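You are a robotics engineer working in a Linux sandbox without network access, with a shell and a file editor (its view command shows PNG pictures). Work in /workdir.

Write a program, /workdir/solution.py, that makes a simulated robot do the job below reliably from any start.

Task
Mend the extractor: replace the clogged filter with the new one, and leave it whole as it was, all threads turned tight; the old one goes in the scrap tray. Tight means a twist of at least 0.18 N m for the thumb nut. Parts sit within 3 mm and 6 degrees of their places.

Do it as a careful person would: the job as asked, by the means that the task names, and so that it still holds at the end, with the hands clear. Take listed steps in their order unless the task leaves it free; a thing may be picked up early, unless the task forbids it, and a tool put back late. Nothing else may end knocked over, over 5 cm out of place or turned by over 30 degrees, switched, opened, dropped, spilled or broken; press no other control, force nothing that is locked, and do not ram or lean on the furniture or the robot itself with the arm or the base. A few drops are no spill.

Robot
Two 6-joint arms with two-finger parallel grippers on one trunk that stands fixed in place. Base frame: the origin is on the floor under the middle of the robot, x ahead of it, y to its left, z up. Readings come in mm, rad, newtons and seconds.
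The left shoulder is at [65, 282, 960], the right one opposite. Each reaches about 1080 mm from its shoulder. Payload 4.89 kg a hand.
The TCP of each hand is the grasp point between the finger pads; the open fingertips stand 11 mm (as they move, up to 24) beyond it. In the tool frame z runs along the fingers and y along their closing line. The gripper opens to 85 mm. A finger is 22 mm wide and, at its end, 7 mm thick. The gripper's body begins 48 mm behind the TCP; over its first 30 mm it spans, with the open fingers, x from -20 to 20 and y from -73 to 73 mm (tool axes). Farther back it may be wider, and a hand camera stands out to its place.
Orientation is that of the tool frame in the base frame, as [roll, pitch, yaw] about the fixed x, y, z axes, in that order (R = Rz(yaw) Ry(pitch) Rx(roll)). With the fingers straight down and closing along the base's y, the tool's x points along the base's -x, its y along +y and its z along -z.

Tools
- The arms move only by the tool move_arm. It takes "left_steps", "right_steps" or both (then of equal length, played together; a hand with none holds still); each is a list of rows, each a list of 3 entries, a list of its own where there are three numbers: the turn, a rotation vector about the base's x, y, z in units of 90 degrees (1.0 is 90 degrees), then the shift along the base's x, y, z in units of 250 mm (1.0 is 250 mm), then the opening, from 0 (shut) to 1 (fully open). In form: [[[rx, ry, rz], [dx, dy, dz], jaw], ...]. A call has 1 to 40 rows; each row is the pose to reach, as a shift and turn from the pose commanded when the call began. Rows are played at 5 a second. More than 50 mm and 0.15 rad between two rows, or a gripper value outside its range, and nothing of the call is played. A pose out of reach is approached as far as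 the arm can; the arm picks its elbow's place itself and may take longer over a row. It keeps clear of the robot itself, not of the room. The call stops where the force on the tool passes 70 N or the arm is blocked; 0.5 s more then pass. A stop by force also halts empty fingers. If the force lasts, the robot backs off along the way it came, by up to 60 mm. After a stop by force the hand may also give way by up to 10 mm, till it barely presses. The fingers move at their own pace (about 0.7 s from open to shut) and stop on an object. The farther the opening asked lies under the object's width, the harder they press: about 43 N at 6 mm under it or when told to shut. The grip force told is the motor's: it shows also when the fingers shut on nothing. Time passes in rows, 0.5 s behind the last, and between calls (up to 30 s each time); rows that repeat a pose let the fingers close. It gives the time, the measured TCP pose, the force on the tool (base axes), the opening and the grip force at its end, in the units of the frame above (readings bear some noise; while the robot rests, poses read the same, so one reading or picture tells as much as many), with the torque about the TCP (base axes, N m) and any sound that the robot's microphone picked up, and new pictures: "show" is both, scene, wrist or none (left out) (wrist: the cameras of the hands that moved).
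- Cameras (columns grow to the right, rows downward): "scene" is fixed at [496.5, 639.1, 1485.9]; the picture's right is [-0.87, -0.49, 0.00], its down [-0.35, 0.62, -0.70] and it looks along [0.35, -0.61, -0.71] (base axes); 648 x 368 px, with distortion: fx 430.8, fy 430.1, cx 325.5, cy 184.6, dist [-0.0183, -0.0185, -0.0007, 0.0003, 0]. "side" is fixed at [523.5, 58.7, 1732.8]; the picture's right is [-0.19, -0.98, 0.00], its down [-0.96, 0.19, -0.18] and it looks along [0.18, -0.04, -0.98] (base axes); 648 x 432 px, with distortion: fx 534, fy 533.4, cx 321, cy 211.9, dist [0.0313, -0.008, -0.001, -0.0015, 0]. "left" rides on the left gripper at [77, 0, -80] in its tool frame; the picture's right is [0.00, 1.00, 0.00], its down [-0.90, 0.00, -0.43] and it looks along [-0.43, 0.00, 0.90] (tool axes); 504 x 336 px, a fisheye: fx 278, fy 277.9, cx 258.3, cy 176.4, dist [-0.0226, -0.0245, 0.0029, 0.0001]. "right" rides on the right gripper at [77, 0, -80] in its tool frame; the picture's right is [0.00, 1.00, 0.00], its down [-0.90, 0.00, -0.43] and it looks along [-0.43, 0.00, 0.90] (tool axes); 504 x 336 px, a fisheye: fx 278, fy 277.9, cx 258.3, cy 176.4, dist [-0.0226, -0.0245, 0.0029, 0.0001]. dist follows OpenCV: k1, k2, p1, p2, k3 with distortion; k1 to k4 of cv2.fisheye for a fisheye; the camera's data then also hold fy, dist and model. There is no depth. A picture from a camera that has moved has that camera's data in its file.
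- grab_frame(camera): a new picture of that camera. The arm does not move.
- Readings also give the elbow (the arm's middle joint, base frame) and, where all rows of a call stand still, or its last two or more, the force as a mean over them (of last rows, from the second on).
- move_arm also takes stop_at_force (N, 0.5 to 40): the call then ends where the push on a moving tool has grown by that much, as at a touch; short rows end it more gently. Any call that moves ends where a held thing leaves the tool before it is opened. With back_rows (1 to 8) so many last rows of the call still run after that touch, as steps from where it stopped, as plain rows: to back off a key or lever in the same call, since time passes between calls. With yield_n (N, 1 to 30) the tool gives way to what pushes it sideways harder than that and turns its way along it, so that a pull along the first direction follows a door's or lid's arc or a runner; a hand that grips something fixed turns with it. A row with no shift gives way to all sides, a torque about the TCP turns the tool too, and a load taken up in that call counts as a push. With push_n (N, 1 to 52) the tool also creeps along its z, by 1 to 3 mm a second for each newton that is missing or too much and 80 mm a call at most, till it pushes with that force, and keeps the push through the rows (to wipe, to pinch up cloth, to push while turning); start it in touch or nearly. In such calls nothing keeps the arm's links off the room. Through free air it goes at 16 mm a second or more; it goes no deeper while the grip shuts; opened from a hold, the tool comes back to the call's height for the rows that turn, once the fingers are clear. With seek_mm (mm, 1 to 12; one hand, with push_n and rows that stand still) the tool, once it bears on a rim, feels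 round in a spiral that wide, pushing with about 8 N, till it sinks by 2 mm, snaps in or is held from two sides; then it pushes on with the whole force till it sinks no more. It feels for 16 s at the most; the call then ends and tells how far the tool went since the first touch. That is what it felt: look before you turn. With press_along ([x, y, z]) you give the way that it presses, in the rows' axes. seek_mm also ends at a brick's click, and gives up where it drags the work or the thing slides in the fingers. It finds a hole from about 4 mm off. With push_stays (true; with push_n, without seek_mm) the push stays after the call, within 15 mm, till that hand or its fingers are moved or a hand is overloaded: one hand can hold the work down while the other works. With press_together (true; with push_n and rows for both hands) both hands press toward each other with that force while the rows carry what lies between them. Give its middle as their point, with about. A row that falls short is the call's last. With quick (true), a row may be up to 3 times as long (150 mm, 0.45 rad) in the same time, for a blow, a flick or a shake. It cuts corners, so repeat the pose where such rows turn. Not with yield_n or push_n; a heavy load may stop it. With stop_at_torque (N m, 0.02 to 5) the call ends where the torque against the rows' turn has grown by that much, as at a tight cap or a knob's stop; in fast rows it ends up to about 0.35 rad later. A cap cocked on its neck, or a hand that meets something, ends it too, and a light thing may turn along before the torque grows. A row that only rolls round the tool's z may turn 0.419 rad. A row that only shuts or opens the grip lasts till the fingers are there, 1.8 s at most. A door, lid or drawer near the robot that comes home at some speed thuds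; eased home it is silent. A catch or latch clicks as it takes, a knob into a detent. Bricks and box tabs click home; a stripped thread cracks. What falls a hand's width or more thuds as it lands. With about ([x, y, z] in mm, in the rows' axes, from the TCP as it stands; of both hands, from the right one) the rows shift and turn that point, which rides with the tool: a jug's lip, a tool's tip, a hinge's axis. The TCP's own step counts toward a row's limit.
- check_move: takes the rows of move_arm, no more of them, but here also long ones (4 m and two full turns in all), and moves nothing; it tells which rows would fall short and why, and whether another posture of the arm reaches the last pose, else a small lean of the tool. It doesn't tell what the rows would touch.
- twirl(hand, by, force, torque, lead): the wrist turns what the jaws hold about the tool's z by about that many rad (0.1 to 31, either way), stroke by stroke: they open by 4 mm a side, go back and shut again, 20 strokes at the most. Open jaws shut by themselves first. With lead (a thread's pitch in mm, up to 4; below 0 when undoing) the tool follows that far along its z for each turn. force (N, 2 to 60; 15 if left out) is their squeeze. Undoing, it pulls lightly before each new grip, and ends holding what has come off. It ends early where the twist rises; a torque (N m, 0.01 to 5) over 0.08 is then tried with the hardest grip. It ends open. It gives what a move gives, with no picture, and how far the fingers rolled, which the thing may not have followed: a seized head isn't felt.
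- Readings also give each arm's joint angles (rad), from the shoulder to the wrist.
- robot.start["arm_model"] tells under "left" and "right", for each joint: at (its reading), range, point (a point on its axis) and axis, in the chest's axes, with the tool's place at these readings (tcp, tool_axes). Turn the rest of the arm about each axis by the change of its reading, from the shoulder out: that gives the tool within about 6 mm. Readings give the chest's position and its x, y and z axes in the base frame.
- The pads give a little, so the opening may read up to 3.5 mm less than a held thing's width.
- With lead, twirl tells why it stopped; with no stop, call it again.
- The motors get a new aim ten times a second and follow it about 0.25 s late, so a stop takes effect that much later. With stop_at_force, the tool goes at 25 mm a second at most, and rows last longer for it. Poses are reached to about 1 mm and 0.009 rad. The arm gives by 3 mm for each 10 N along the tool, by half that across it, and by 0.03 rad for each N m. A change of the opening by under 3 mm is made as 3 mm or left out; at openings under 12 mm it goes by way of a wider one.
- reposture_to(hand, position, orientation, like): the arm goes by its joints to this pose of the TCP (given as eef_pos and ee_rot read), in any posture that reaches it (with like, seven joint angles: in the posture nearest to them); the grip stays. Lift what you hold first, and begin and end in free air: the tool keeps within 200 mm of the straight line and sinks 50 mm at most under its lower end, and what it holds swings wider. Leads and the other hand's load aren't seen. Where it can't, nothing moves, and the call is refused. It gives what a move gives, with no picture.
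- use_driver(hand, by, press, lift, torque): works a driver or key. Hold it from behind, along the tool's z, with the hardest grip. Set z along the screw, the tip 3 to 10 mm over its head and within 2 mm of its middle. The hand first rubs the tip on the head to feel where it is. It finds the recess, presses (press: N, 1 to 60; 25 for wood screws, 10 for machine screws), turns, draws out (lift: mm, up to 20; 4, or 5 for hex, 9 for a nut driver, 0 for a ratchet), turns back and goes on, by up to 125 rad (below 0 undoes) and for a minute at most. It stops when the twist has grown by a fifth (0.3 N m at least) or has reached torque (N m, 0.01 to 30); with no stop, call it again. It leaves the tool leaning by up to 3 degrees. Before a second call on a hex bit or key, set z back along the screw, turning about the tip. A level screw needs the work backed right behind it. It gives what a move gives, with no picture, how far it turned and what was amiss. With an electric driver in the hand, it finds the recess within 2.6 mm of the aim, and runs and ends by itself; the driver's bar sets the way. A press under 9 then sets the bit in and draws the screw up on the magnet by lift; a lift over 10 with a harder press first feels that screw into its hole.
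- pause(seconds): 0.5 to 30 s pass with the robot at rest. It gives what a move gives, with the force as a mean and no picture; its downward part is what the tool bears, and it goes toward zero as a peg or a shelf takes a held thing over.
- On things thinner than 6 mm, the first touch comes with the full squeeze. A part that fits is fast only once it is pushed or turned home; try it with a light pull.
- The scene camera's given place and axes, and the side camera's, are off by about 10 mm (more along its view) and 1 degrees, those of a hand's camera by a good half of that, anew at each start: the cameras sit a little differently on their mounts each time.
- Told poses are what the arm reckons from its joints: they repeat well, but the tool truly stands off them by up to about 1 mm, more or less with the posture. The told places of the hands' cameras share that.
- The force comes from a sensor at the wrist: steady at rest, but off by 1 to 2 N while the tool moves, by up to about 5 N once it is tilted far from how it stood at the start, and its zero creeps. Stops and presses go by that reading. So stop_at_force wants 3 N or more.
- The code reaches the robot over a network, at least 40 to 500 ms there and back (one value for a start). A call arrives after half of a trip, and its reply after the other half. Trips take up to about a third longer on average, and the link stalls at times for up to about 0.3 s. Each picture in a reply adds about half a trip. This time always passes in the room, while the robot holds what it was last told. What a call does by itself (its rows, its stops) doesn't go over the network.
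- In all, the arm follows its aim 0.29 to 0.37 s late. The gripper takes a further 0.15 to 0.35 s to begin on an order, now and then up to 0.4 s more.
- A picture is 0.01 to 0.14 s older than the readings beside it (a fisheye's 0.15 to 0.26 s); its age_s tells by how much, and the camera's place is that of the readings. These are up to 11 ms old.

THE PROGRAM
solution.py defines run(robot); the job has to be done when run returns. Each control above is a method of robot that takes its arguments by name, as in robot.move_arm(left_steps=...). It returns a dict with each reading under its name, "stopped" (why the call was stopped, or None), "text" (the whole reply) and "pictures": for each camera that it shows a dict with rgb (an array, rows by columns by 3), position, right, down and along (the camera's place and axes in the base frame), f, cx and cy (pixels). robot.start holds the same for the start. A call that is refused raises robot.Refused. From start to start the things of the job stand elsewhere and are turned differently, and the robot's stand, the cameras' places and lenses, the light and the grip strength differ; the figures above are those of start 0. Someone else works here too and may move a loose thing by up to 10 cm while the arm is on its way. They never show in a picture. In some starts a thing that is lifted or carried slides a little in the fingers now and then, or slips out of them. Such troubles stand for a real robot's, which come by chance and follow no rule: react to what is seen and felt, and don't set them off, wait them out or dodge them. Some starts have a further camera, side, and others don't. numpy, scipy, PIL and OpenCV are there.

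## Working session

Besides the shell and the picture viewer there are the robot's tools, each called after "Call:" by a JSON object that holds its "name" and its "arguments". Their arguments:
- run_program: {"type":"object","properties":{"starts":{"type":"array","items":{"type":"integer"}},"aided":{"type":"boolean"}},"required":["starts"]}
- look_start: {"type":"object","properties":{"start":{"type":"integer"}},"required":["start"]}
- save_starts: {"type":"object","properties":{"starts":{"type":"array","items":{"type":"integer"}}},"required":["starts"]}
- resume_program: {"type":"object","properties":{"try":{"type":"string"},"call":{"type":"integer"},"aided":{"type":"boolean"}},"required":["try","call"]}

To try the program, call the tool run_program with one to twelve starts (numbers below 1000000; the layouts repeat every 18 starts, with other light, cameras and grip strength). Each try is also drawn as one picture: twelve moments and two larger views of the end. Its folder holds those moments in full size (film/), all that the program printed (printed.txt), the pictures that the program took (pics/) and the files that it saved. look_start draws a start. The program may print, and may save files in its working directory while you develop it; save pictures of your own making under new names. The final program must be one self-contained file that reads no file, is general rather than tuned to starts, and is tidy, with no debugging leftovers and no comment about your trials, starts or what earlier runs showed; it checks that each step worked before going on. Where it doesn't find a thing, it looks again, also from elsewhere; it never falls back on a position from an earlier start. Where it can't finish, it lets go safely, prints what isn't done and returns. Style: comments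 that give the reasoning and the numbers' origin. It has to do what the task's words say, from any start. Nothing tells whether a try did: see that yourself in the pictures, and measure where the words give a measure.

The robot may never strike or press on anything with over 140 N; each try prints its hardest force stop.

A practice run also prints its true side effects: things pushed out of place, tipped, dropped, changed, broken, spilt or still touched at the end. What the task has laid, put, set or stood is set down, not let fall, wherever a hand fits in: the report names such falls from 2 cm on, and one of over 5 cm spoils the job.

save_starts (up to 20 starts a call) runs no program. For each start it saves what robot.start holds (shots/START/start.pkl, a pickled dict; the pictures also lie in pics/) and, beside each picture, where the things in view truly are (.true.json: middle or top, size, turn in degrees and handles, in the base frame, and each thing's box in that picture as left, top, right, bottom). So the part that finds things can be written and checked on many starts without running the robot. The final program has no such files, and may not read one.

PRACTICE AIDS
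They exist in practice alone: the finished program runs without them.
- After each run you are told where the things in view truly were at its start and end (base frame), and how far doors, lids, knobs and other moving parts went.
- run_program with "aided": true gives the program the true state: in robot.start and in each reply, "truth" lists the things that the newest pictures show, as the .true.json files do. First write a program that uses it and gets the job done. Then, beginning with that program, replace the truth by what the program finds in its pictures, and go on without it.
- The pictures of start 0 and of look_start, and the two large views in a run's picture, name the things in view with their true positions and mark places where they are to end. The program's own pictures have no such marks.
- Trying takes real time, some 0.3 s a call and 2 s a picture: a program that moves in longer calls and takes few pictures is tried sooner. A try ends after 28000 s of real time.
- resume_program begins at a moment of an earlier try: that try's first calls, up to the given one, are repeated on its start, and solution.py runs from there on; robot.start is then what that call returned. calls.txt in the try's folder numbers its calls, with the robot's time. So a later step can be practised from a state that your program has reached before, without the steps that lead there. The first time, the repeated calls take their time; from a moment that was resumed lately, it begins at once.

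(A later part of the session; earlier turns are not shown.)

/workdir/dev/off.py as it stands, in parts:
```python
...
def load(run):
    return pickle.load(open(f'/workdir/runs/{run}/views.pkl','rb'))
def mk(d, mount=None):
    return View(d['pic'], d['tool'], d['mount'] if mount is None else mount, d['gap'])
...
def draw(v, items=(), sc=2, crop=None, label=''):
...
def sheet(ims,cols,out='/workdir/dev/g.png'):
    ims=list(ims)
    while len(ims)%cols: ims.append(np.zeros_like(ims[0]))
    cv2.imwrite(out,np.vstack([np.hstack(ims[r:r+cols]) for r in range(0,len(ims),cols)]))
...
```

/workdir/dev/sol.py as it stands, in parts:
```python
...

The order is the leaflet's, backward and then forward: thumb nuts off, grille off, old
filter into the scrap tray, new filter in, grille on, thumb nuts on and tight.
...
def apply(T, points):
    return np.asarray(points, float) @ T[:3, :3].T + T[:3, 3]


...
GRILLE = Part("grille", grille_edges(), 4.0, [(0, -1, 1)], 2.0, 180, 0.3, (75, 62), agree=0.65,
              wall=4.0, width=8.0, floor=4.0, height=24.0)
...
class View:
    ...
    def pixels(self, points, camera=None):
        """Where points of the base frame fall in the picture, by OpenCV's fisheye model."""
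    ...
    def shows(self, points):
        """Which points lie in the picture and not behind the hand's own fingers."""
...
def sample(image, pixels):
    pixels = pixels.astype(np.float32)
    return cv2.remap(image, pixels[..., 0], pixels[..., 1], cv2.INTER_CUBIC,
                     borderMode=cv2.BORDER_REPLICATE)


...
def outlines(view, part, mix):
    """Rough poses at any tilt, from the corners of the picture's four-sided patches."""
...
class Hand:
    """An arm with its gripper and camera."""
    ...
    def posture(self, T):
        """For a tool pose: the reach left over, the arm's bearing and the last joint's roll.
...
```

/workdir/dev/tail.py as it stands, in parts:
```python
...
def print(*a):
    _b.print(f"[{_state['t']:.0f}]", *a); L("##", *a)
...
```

View /workdir/dev/g.png

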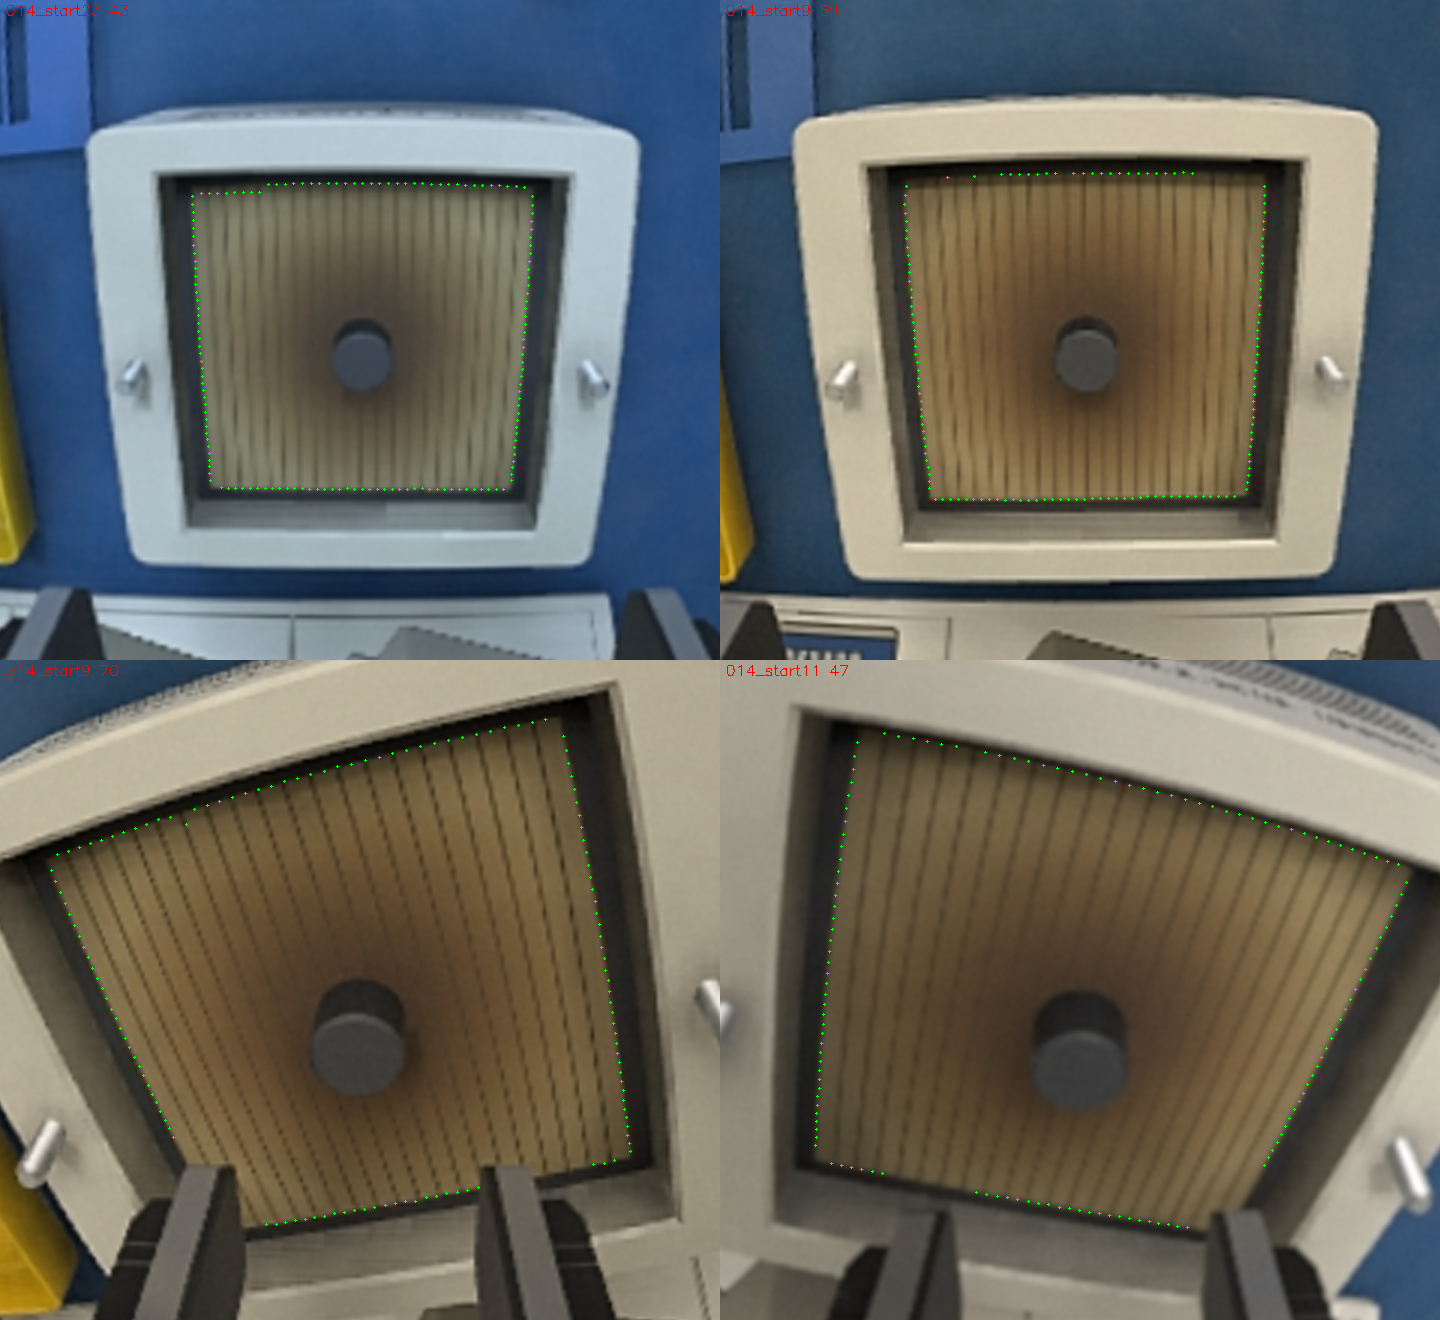

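```bash
cd /workdir/dev; cat > t19.py <<'E'
from off import *
import glob,os
P=np.array([(x,y,0) for x in range(-60,61,5) for y in (-65,65)],float)
for run in sorted(glob.glob('/workdir/runs/01[14]_*')):
    run=os.path.basename(run); V=load(run); o={'left':[],'right':[]}
    rim=[d['rim'] for d in V if d['rim'] is not None][-1]
    for i,d in enumerate(V[:60]):
        if d['part'] or d['rim'] is None: continue
        v=mk(d); Q=apply(d['rim'],P); Q=Q[(Q[:,0]<rim[0,3])==(v.camera[0,3]<rim[0,3])]; s=v.shows(Q)
        if s.sum()<15: continue
        c=np.median(sample(v.rgb,v.pixels(Q[s])[None])[0],0); o[d['hand']].append([(c[0]-c[2])/(c[0]+c[2]),c[1]/(c[0]+c[2])*2,c[1]])
    print(run[2:],*[f"{h[0]} tint {np.percentile(np.array(x)[:,0],[10,50,90])} g {np.median(np.array(x)[:,1]):.2f} lvl {np.percentile(np.array(x)[:,2],[10,90]).round()}" for h,x in o.items() if x])
E
python3 t19.py
```

```text
1_start0 l tint [0.04 0.06 0.07] g 1.02 lvl [167. 200.] r tint [0.04 0.05 0.05] g 1.02 lvl [183. 192.]
1_start1 l tint [0.08 0.08 0.08] g 1.03 lvl [134. 139.] r tint [0.06 0.06 0.06] g 1.05 lvl [123. 128.]
1_start10 l tint [0.08 0.08 0.08] g 1.01 lvl [208. 208.] r tint [0.04 0.05 0.05] g 1.01 lvl [107. 173.]
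1_start12 l tint [0.03 0.04 0.04] g 1.05 lvl [160. 208.] r tint [0.01 0.03 0.03] g 1.06 lvl [119. 211.]
1_start13 l tint [0.05 0.06 0.07] g 1.04 lvl [114. 205.] r tint [0.02 0.03 0.03] g 1.05 lvl [182. 226.]
1_start14 l tint [0.03 0.05 0.06] g 1.03 lvl [159. 217.] r tint [0.08 0.08 0.09] g 1.04 lvl [182. 185.]
1_start15 l tint [0.03 0.03 0.03] g 1.04 lvl [163. 178.] r tint [0.02 0.02 0.03] g 1.04 lvl [109. 187.]
1_start2 l tint [0.08 0.09 0.1 ] g 0.99 lvl [146. 198.] r tint [0.05 0.06 0.06] g 1.02 lvl [153. 177.]
1_start4 l tint [0.09 0.1  0.12] g 1.02 lvl [ 81. 127.] r tint [0.06 0.09 0.09] g 1.02 lvl [ 78. 116.]
1_start5 l tint [0.07 0.08 0.09] g 1.04 lvl [120. 201.] r tint [0.09 0.1  0.1 ] g 1.01 lvl [174. 209.]
1_start7 l tint [0.04 0.05 0.07] g 1.04 lvl [107. 190.] r tint [0.04 0.05 0.05] g 1.05 lvl [174. 189.]
1_start8 l tint [0.03 0.04 0.05] g 1.01 lvl [ 99. 172.] r tint [0.03 0.03 0.03] g 1.02 lvl [169. 175.]
4_start11 l tint [-0.05  0.06  0.07] g 1.03 lvl [128. 192.] r tint [0.06 0.06 0.06] g 1.03 lvl [102. 189.]
4_start16 l tint [0.05 0.06 0.06] g 1.02 lvl [134. 160.] r tint [0.05 0.06 0.06] g 1.02 lvl [127. 153.]
4_start17 l tint [0.08 0.09 0.09] g 1.00 lvl [160. 192.] r tint [0.06 0.07 0.07] g 1.03 lvl [140. 181.]
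4_start19 l tint [0.1  0.11 0.12] g 1.01 lvl [127. 158.] r tint [0.07 0.08 0.09] g 1.03 lvl [133. 149.]
4_start20 l tint [0.05 0.06 0.06] g 1.04 lvl [141. 165.] r tint [0.05 0.05 0.06] g 1.04 lvl [133. 151.]
4_start22 l tint [0.04 0.04 0.05] g 1.02 lvl [140. 154.] r tint [0.04 0.04 0.05] g 1.01 lvl [113. 148.]
4_start23 l tint [-0.09 -0.08 -0.07] g 1.02 lvl [141. 203.] r tint [0.02 0.02 0.03] g 0.99 lvl [154. 198.]
4_start25 l tint [0.01 0.01 0.02] g 1.03 lvl [128. 200.] r tint [0.04 0.04 0.04] g 1.04 lvl [167. 183.]
4_start26 l tint [0.06 0.07 0.08] g 1.03 lvl [128. 190.] r tint [0.02 0.02 0.02] g 1.06 lvl [193. 193.]
4_start28 l tint [0.04 0.05 0.05] g 1.01 lvl [101. 196.] r tint [-0.37  0.05  0.06] g 1.00 lvl [ 93. 186.]
4_start6 l tint [0.07 0.08 0.08] g 1.01 lvl [158. 190.] r tint [0.06 0.07 0.08] g 1.01 lvl [146. 161.]
4_start9 l tint [0.08 0.08 0.09] g 1.03 lvl [152. 177.]
```

```bash
cd /workdir/dev; cat > t20.py <<'E'
from off import *
import glob,os
ims=[]
for run in sorted(glob.glob('/workdir/runs/014_*')):
    run=os.path.basename(run); V=load(run); seen={}
    for i,d in enumerate(V):
        v=mk(d)
        for t in d['truth'] or []:
            if t['name']=='thumb nut' and t['tilt']>5 and t['centre'][2]>700:
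                c=np.array(t['centre']); dist=np.linalg.norm(v.camera[:3,3]-c)
                if v.shows(c[None]).all() and not d['part']:
                    k=(t['tilt']//10,)+tuple(c//30)
                    if k not in seen or dist<seen[k][0]: seen[k]=(dist,i,t)
    for k,(dist,i,t) in seen.items():
        v=mk(V[i]); c=v.pixels(np.array(t['centre'])); s=dist/150
        M=np.array([[1/3/s,0,c[0]-100/3/s],[0,1/3/s,c[1]-100/3/s]])
        im=cv2.warpAffine(v.lens['rgb'][...,::-1].copy(),M,(200,200),flags=cv2.INTER_CUBIC|cv2.WARP_INVERSE_MAP)
        cv2.putText(im,f"{run[9:]}:{i} t{t['tilt']} z{t['centre'][2]:.0f} d{dist:.0f}",(2,12),0,0.45,(0,0,255),1); ims.append(im)
print(len(ims)); sheet(ims[:45],9)
E
python3 t20.py
```

```text
28
```

View /workdir/dev/g.png

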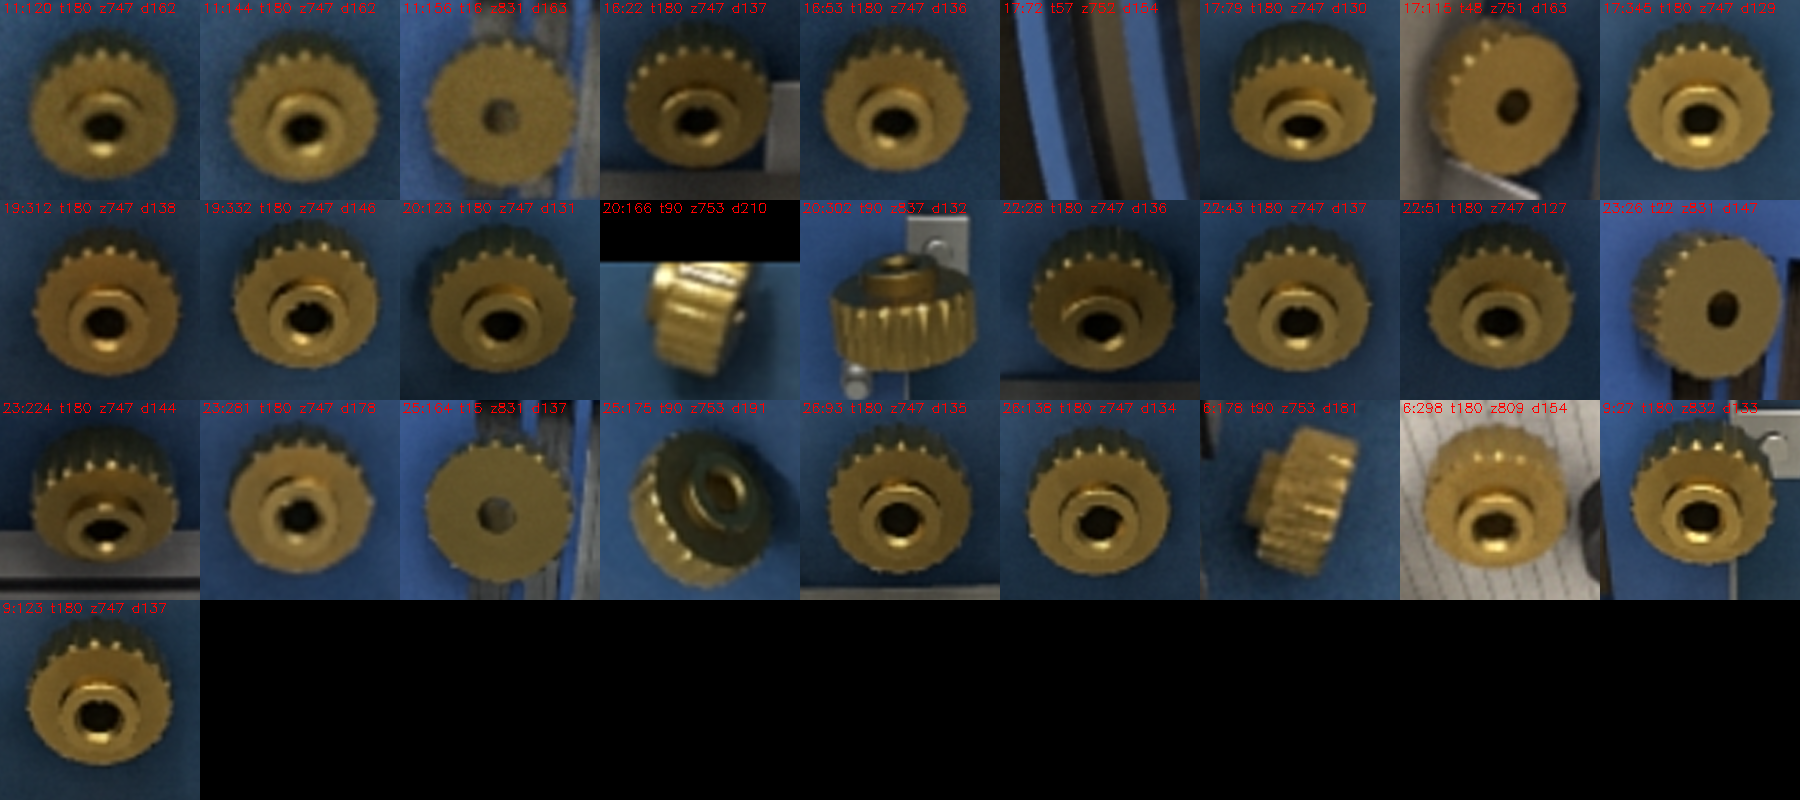

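```bash
cd /workdir; for f in runs/014_start*/log.txt; do grep -B3 "slipped out of the fingers$" $f | grep -v "^--\|DET\|VIEW" | cut -c1-175 | sed "s/^/$(echo $f | sed 's/.*start//;s/.log.txt//') /" | sed 's/ | [-0-9. ]* F / F /'; done | grep -v "##"; echo; for s in 9 16 17 22 28; do grep -m1 -B3 "fell short" runs/014_start$s/log.txt | cut -c1-170; done
```

```text
17 [ 2481.6]   pick>set_jaw r 673.5 102.3 763.9 F -1.1 -0.9 7.1 T -0.04 g 25.1  
17 [ 2487.3]   fit_nut>pick r 673.4 102.2 877.8 F 0.2 0.0 -1.5 T -0.03 g 25.1  
17 [ 2488.6]   put>go r 727.9 46.3 877.4 F 0.1 0.0 0.1 T -0.02 g 0.0 row 4 (right hand): the held thing left the tool; the commanded pose i ['heard: thud']
19 [ 2687.9]   bring>pick l 817.9 281.9 778.9 F 0.9 -1.1 -1.5 T -0.03 g 36.4  
19 [ 2689.7]   pick>set_jaw l 817.9 281.8 779.0 F 0.6 -0.9 -1.6 T -0.04 g 17.7  
19 [ 2691.7]   bring>pick l 817.9 282.0 814.7 F 0.1 -1.5 -2.2 T -0.03 g 0.0 row 8 (left hand): the held thing left the tool; the commanded pose is 
19 [ 2710.0]   bring>pick l 818.1 280.5 778.9 F 0.1 -1.8 -1.8 T -0.03 g 35.9  
19 [ 2711.9]   pick>set_jaw l 818.1 280.5 779.0 F 0.1 -1.7 -1.3 T -0.02 g 17.9  
19 [ 2717.1]   bring>pick l 818.6 281.1 888.1 F -0.1 -1.6 -1.6 T -0.03 g 0.0 row 23 (left hand): the held thing left the tool; the commanded pose i ['heard: thu
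23 [ 1645.0]   bring>pick l 776.4 171.5 781.0 F 0.3 0.0 0.0 T 0.0 g 36.3  
23 [ 1647.0]   pick>set_jaw l 776.4 171.5 781.1 F 0.3 -0.1 -0.2 T 0.0 g 17.7  
23 [ 1651.5]   bring>pick l 776.1 171.2 875.2 F 0.8 -0.6 -0.7 T -0.03 g 0.0 row 20 (left hand): the held thing left the tool; the commanded pose i 
23 [ 1670.6]   bring>pick l 776.3 169.7 781.5 F 0.4 -0.2 0.0 T -0.03 g 36.3  
23 [ 1672.6]   pick>set_jaw l 776.2 169.7 781.6 F 0.3 0.0 0.3 T -0.04 g 17.7  
23 [ 1674.5]   bring>pick l 776.0 169.8 811.1 F 0.4 0.0 -0.5 T -0.04 g 0.0 row 7 (left hand): the held thing left the tool; the commanded pose is 
28 [  904.2]   bring>pick r 815.4 84.5 779.5 F 0.2 0.4 0.5 T 0.0 g 36.0  
28 [  906.2]   pick>set_jaw r 815.5 84.6 779.6 F 0.5 0.6 0.6 T 0.02 g 17.7  
28 [  908.2]   bring>pick r 815.4 84.5 815.9 F 0.0 -0.1 -0.6 T -0.03 g 0.0 row 8 (right hand): the held thing left the tool; the commanded pose i 
6 [ 2198.7]   bring>pick r 850.1 -199.7 799.1 F 1.4 -0.8 -0.6 T -0.02 g 36.0  
6 [ 2200.7]   pick>set_jaw r 850.1 -199.7 799.3 F 1.4 -0.7 -0.6 T -0.02 g 18.0  
6 [ 2202.4]   bring>pick r 849.8 -199.0 828.3 F 1.0 -0.7 -0.8 T -0.04 g 0.0 row 7 (right hand): the held thing left the tool; the commanded pose i 
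9 [  973.8]   bring>pick l 719.5 339.4 777.4 F 0.9 0.6 0.9 T 0.0 g 36.3  
9 [  975.5]   pick>set_jaw l 719.5 339.4 777.5 F 1.3 0.8 0.8 T -0.01 g 18.0  
9 [  978.1]   bring>pick l 719.2 339.4 827.4 F 0.8 -0.6 0.6 T -0.03 g 0.0 row 11 (left hand): the held thing left the tool; the commanded pose i 
9 [ 1457.3]   fit_nut>pick l 672.5 103.0 765.1 F 0.4 0.7 0.3 T 0.0 g 44.7  
9 [ 1459.2]   pick>set_jaw l 672.5 102.9 765.2 F 0.6 0.1 0.9 T 0.0 g 25.5  
9 [ 1461.0]   fit_nut>pick l 671.9 102.9 795.4 F 0.5 0.1 0.6 T -0.02 g 0.0 row 7 (left hand): the held thing left the tool; the commanded pose is 

[  356.7]   pick>lower l 770.9 201.1 862.4 | -178.1 1.6 179.7 F 0.1 0.0 1.7 T -0.02 g 44.1  
[  359.2]   bring>pick l 771.2 201.6 842.2 | -178.1 1.6 179.7 F 1.3 0.6 2.7 T 0.0 g 44.1  
[  361.1]   pick>set_jaw l 771.0 194.6 843.6 | -177.5 2.0 179.9 F 2.2 -16.6 6.8 T -0.04 g 26.1  
[  361.1] ##   setback: the left arm fell short: out of reach
[ 1120.6] VIEW 87 find look_from | mb nut [671.0, 95.0, 747.0] y75.0 t180 | filter [818.0, -71.0, 795.0] y-90.0 t67
[ 1120.6] DET 87 find clogged filter [818.91 -60.28 790.04] yaw 90.03 tilt 66.8 ERR [ 0.92 -1.69  0.37] 0.0 tilt 67
[ 1124.2]   pick>go r 816.8 -75.6 930.0 | 179.2 -15.6 -178.5 F -0.2 -0.1 -0.1 T -0.01 g 36.0  ['right hand out of reach, approached as far as the arm can: row 6 (row 6: j
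[ 1124.2] ##   setback: the right arm fell short: out of reach
[ 1017.2] VIEW 97 find look_from | mb nut [773.0, 116.0, 752.0] y-158.0 t57 | mb nut [692.0, 26.0, 747.0] y-142.0 t180 | filter [804.0, 0.0, 837.0] y-97.0 t25
[ 1017.2] DET 97 find clogged filter [806.13  -5.51 825.22] yaw 88.42 tilt 25.5 ERR [-0.87 -0.53  0.41] 5.4 tilt 25
[ 1021.7]   pick>go r 799.6 1.8 955.9 | -179.0 -8.7 -138.4 F 1.1 0.4 0.4 T -0.04 g 36.5  ['right hand out of reach, approached as far as the arm can: row 7 (row 7: joint 
[ 1021.7] ##   setback: the right arm fell short: out of reach
[ 1132.2] VIEW 91 find look_from | filter [843.0, 80.0, 796.0] y90.0 t69 | mb nut [723.0, 38.0, 747.0] y-90.0 t180
[ 1132.2] DET 91 find new filter [843.4   66.95 790.38] yaw -0.60 tilt 69.4 ERR [ 0.47 -0.42 -0.87] -0.6 tilt 69
[ 1135.0]   pick>go l 841.2 83.7 930.5 | -179.3 -15.3 -156.5 F 2.0 0.2 0.5 T 0.0 g 36.3  ['left hand out of reach, approached as far as the arm can: row 6 (row 6: joint 3
[ 1135.0] ##   setback: the left arm fell short: out of reach
[  784.8] VIEW 57 find look_from | filter [862.0, -171.0, 795.0] y-90.0 t67
[  784.8] DET 57 find clogged filter [ 862.21 -159.02  791.04] yaw 89.64 tilt 67.1 ERR [ 0.13 -0.46  1.29] -0.4 tilt 67
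[  789.9]   pick>go r 861.8 -171.6 935.8 | 178.5 -12.7 -172.8 F 0.6 -0.3 -0.1 T 0.01 g 36.0  ['right hand out of reach, approached as far as the arm can: row 5 (row 5: jo
[  789.9] ##   setback: the right arm fell short: out of reach
```

```bash
cd /workdir; for s in 16 17 22 28; do grep -m1 -B5 "fell short" runs/014_start$s/log.txt | grep "out of reach, appr" | sed 's/.*\[.\(left\|right\) hand out/\1/' | cut -c1-400; done; cd dev; python3 - <<'E'
from off import *
class R: pass
r=R(); r.start=pickle.load(open('/workdir/shots/17/start.pkl','rb'))
def tool(p,e):
    T=np.eye(4); T[:3,:3]=Rotation.from_euler('xyz',e,degrees=True).as_matrix(); T[:3,3]=p; return T
for h,p,e in (('right',(816.8,-75.6,930),(179.2,-15.6,-178.5)),('right',(799.6,1.8,955.9),(-179,-8.7,-138.4)),('left',(841.2,83.7,930.5),(-179.3,-15.3,-156.5)),('right',(861.8,-171.6,935.8),(178.5,-12.7,-172.8))):
    print(Hand(r,h).posture(tool(p,e)))
print(r.start['arm_model']['right'])
E
grep -B8 -m1 "fell short" ../runs/014_start17/log.txt | grep "go \|lower" | cut -c1-120
```

```text
right of reach, approached as far as the arm can: row 6 (row 6: joint 3 at its end (1 is at the shoulder); short by 2.0 mm and 0.052 rad)']
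right of reach, approached as far as the arm can: row 7 (row 7: joint 3 at its end (1 is at the shoulder); short by 2.0 mm and 0.052 rad)']
left of reach, approached as far as the arm can: row 6 (row 6: joint 3 at its end (1 is at the shoulder); short by 5.0 mm and 0.105 rad)']
right of reach, approached as far as the arm can: row 5 (row 5: joint 3 at its end (1 is at the shoulder); short by 3.0 mm and 0.087 rad)']
(np.float64(0.5637211538554538), np.float64(13.977330359766473), np.float64(-12.042187238959992))
(np.float64(1.1550157451455334), np.float64(21.755825036969636), np.float64(19.653449589221697))
(np.float64(-0.04432907219336357), np.float64(-11.558017071474366), np.float64(34.154236987044214))
(np.float64(-0.07234327458809275), np.float64(7.560704897590072), np.float64(-0.3520136889928982))
{'at': [-0.07348, 0.20211, 0.0, 1.44007, 1.64218, 1.5708, -0.07348], 'range': [[-2.96706, 2.96706], [-1.65806, 1.95477], [0.0, 0.0], [0.03491, 2.86234], [-1.15192, 4.76475], [-2.96706, 2.96706], [-3.05433, 3.05433]], 'point': [[60.0, -420.0, 0.0], [70.1, -282.4, 0.0], [70.1, -282.4, 0.0], [145.6, -419.3, 416.3], [535.6, -448.0, 388.4], [544.9, -321.3, 388.4], [644.6, -328.7, 288.4]], 'axis': [[0.0, 0.0, 1.0], [0.0734, 0.9973, 0.0], [0.0, 0.0, 0.0], [0.0734, 0.9973, 0.0], [-0.0734, -0.9973, 0.0], [-0.9973, 0.0734, 0.0], [0.0, 0.0, -1.0]], 'slides': [False, False, False, False, False, False, False], 'tcp': [644.6, -328.7, 146.4], 'tool_axes': [[-1.0, -0.0001, 0.0], [-0.0001, 1.0, 0.0], [0.0, 0.0, -1.0]]}
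[ 1008.7]   look_from>go l 807.5 29.8 949.3 | -179.9 0.0 -179.9 F -0.4 -0.2 -0.3 T -0.02 g 85.3  
[ 1017.2]   look_from>go r 806.0 -6.0 984.6 | 180.0 -0.1 -179.9 F 0.9 -1.3 0.0 T -0.03 g 85.3  
[ 1021.7]   pick>go r 799.6 1.8 955.9 | -179.0 -8.7 -138.4 F 1.1 0.4 0.4 T -0.04 g 36.5  ['right hand out of reach, appr
```

```bash
cd /workdir/dev; python3 - <<'E'
from off import *
ims=[]
for run,idx in (('014_start6',(92,93,95,97)),('014_start19',(91,92,94,96))):
    V=load(run)
    for i in idx:
        v=mk(V[i]); C=list(outlines(v,GRILLE,GRILLE.mixes[0]))
        ims.append(draw(v,[(GRILLE,T,(0,255,0)) for T in C[:0]],sc=1,label=f"{run[9:]}:{i} n{len(C)}"))
        g=v.rgb@GRILLE.mixes[0]; ims.append(cv2.cvtColor(np.clip((g+10)*3,0,255).astype(np.uint8),cv2.COLOR_GRAY2BGR))
sheet(ims,4)
E
```

```text
(no output)
```

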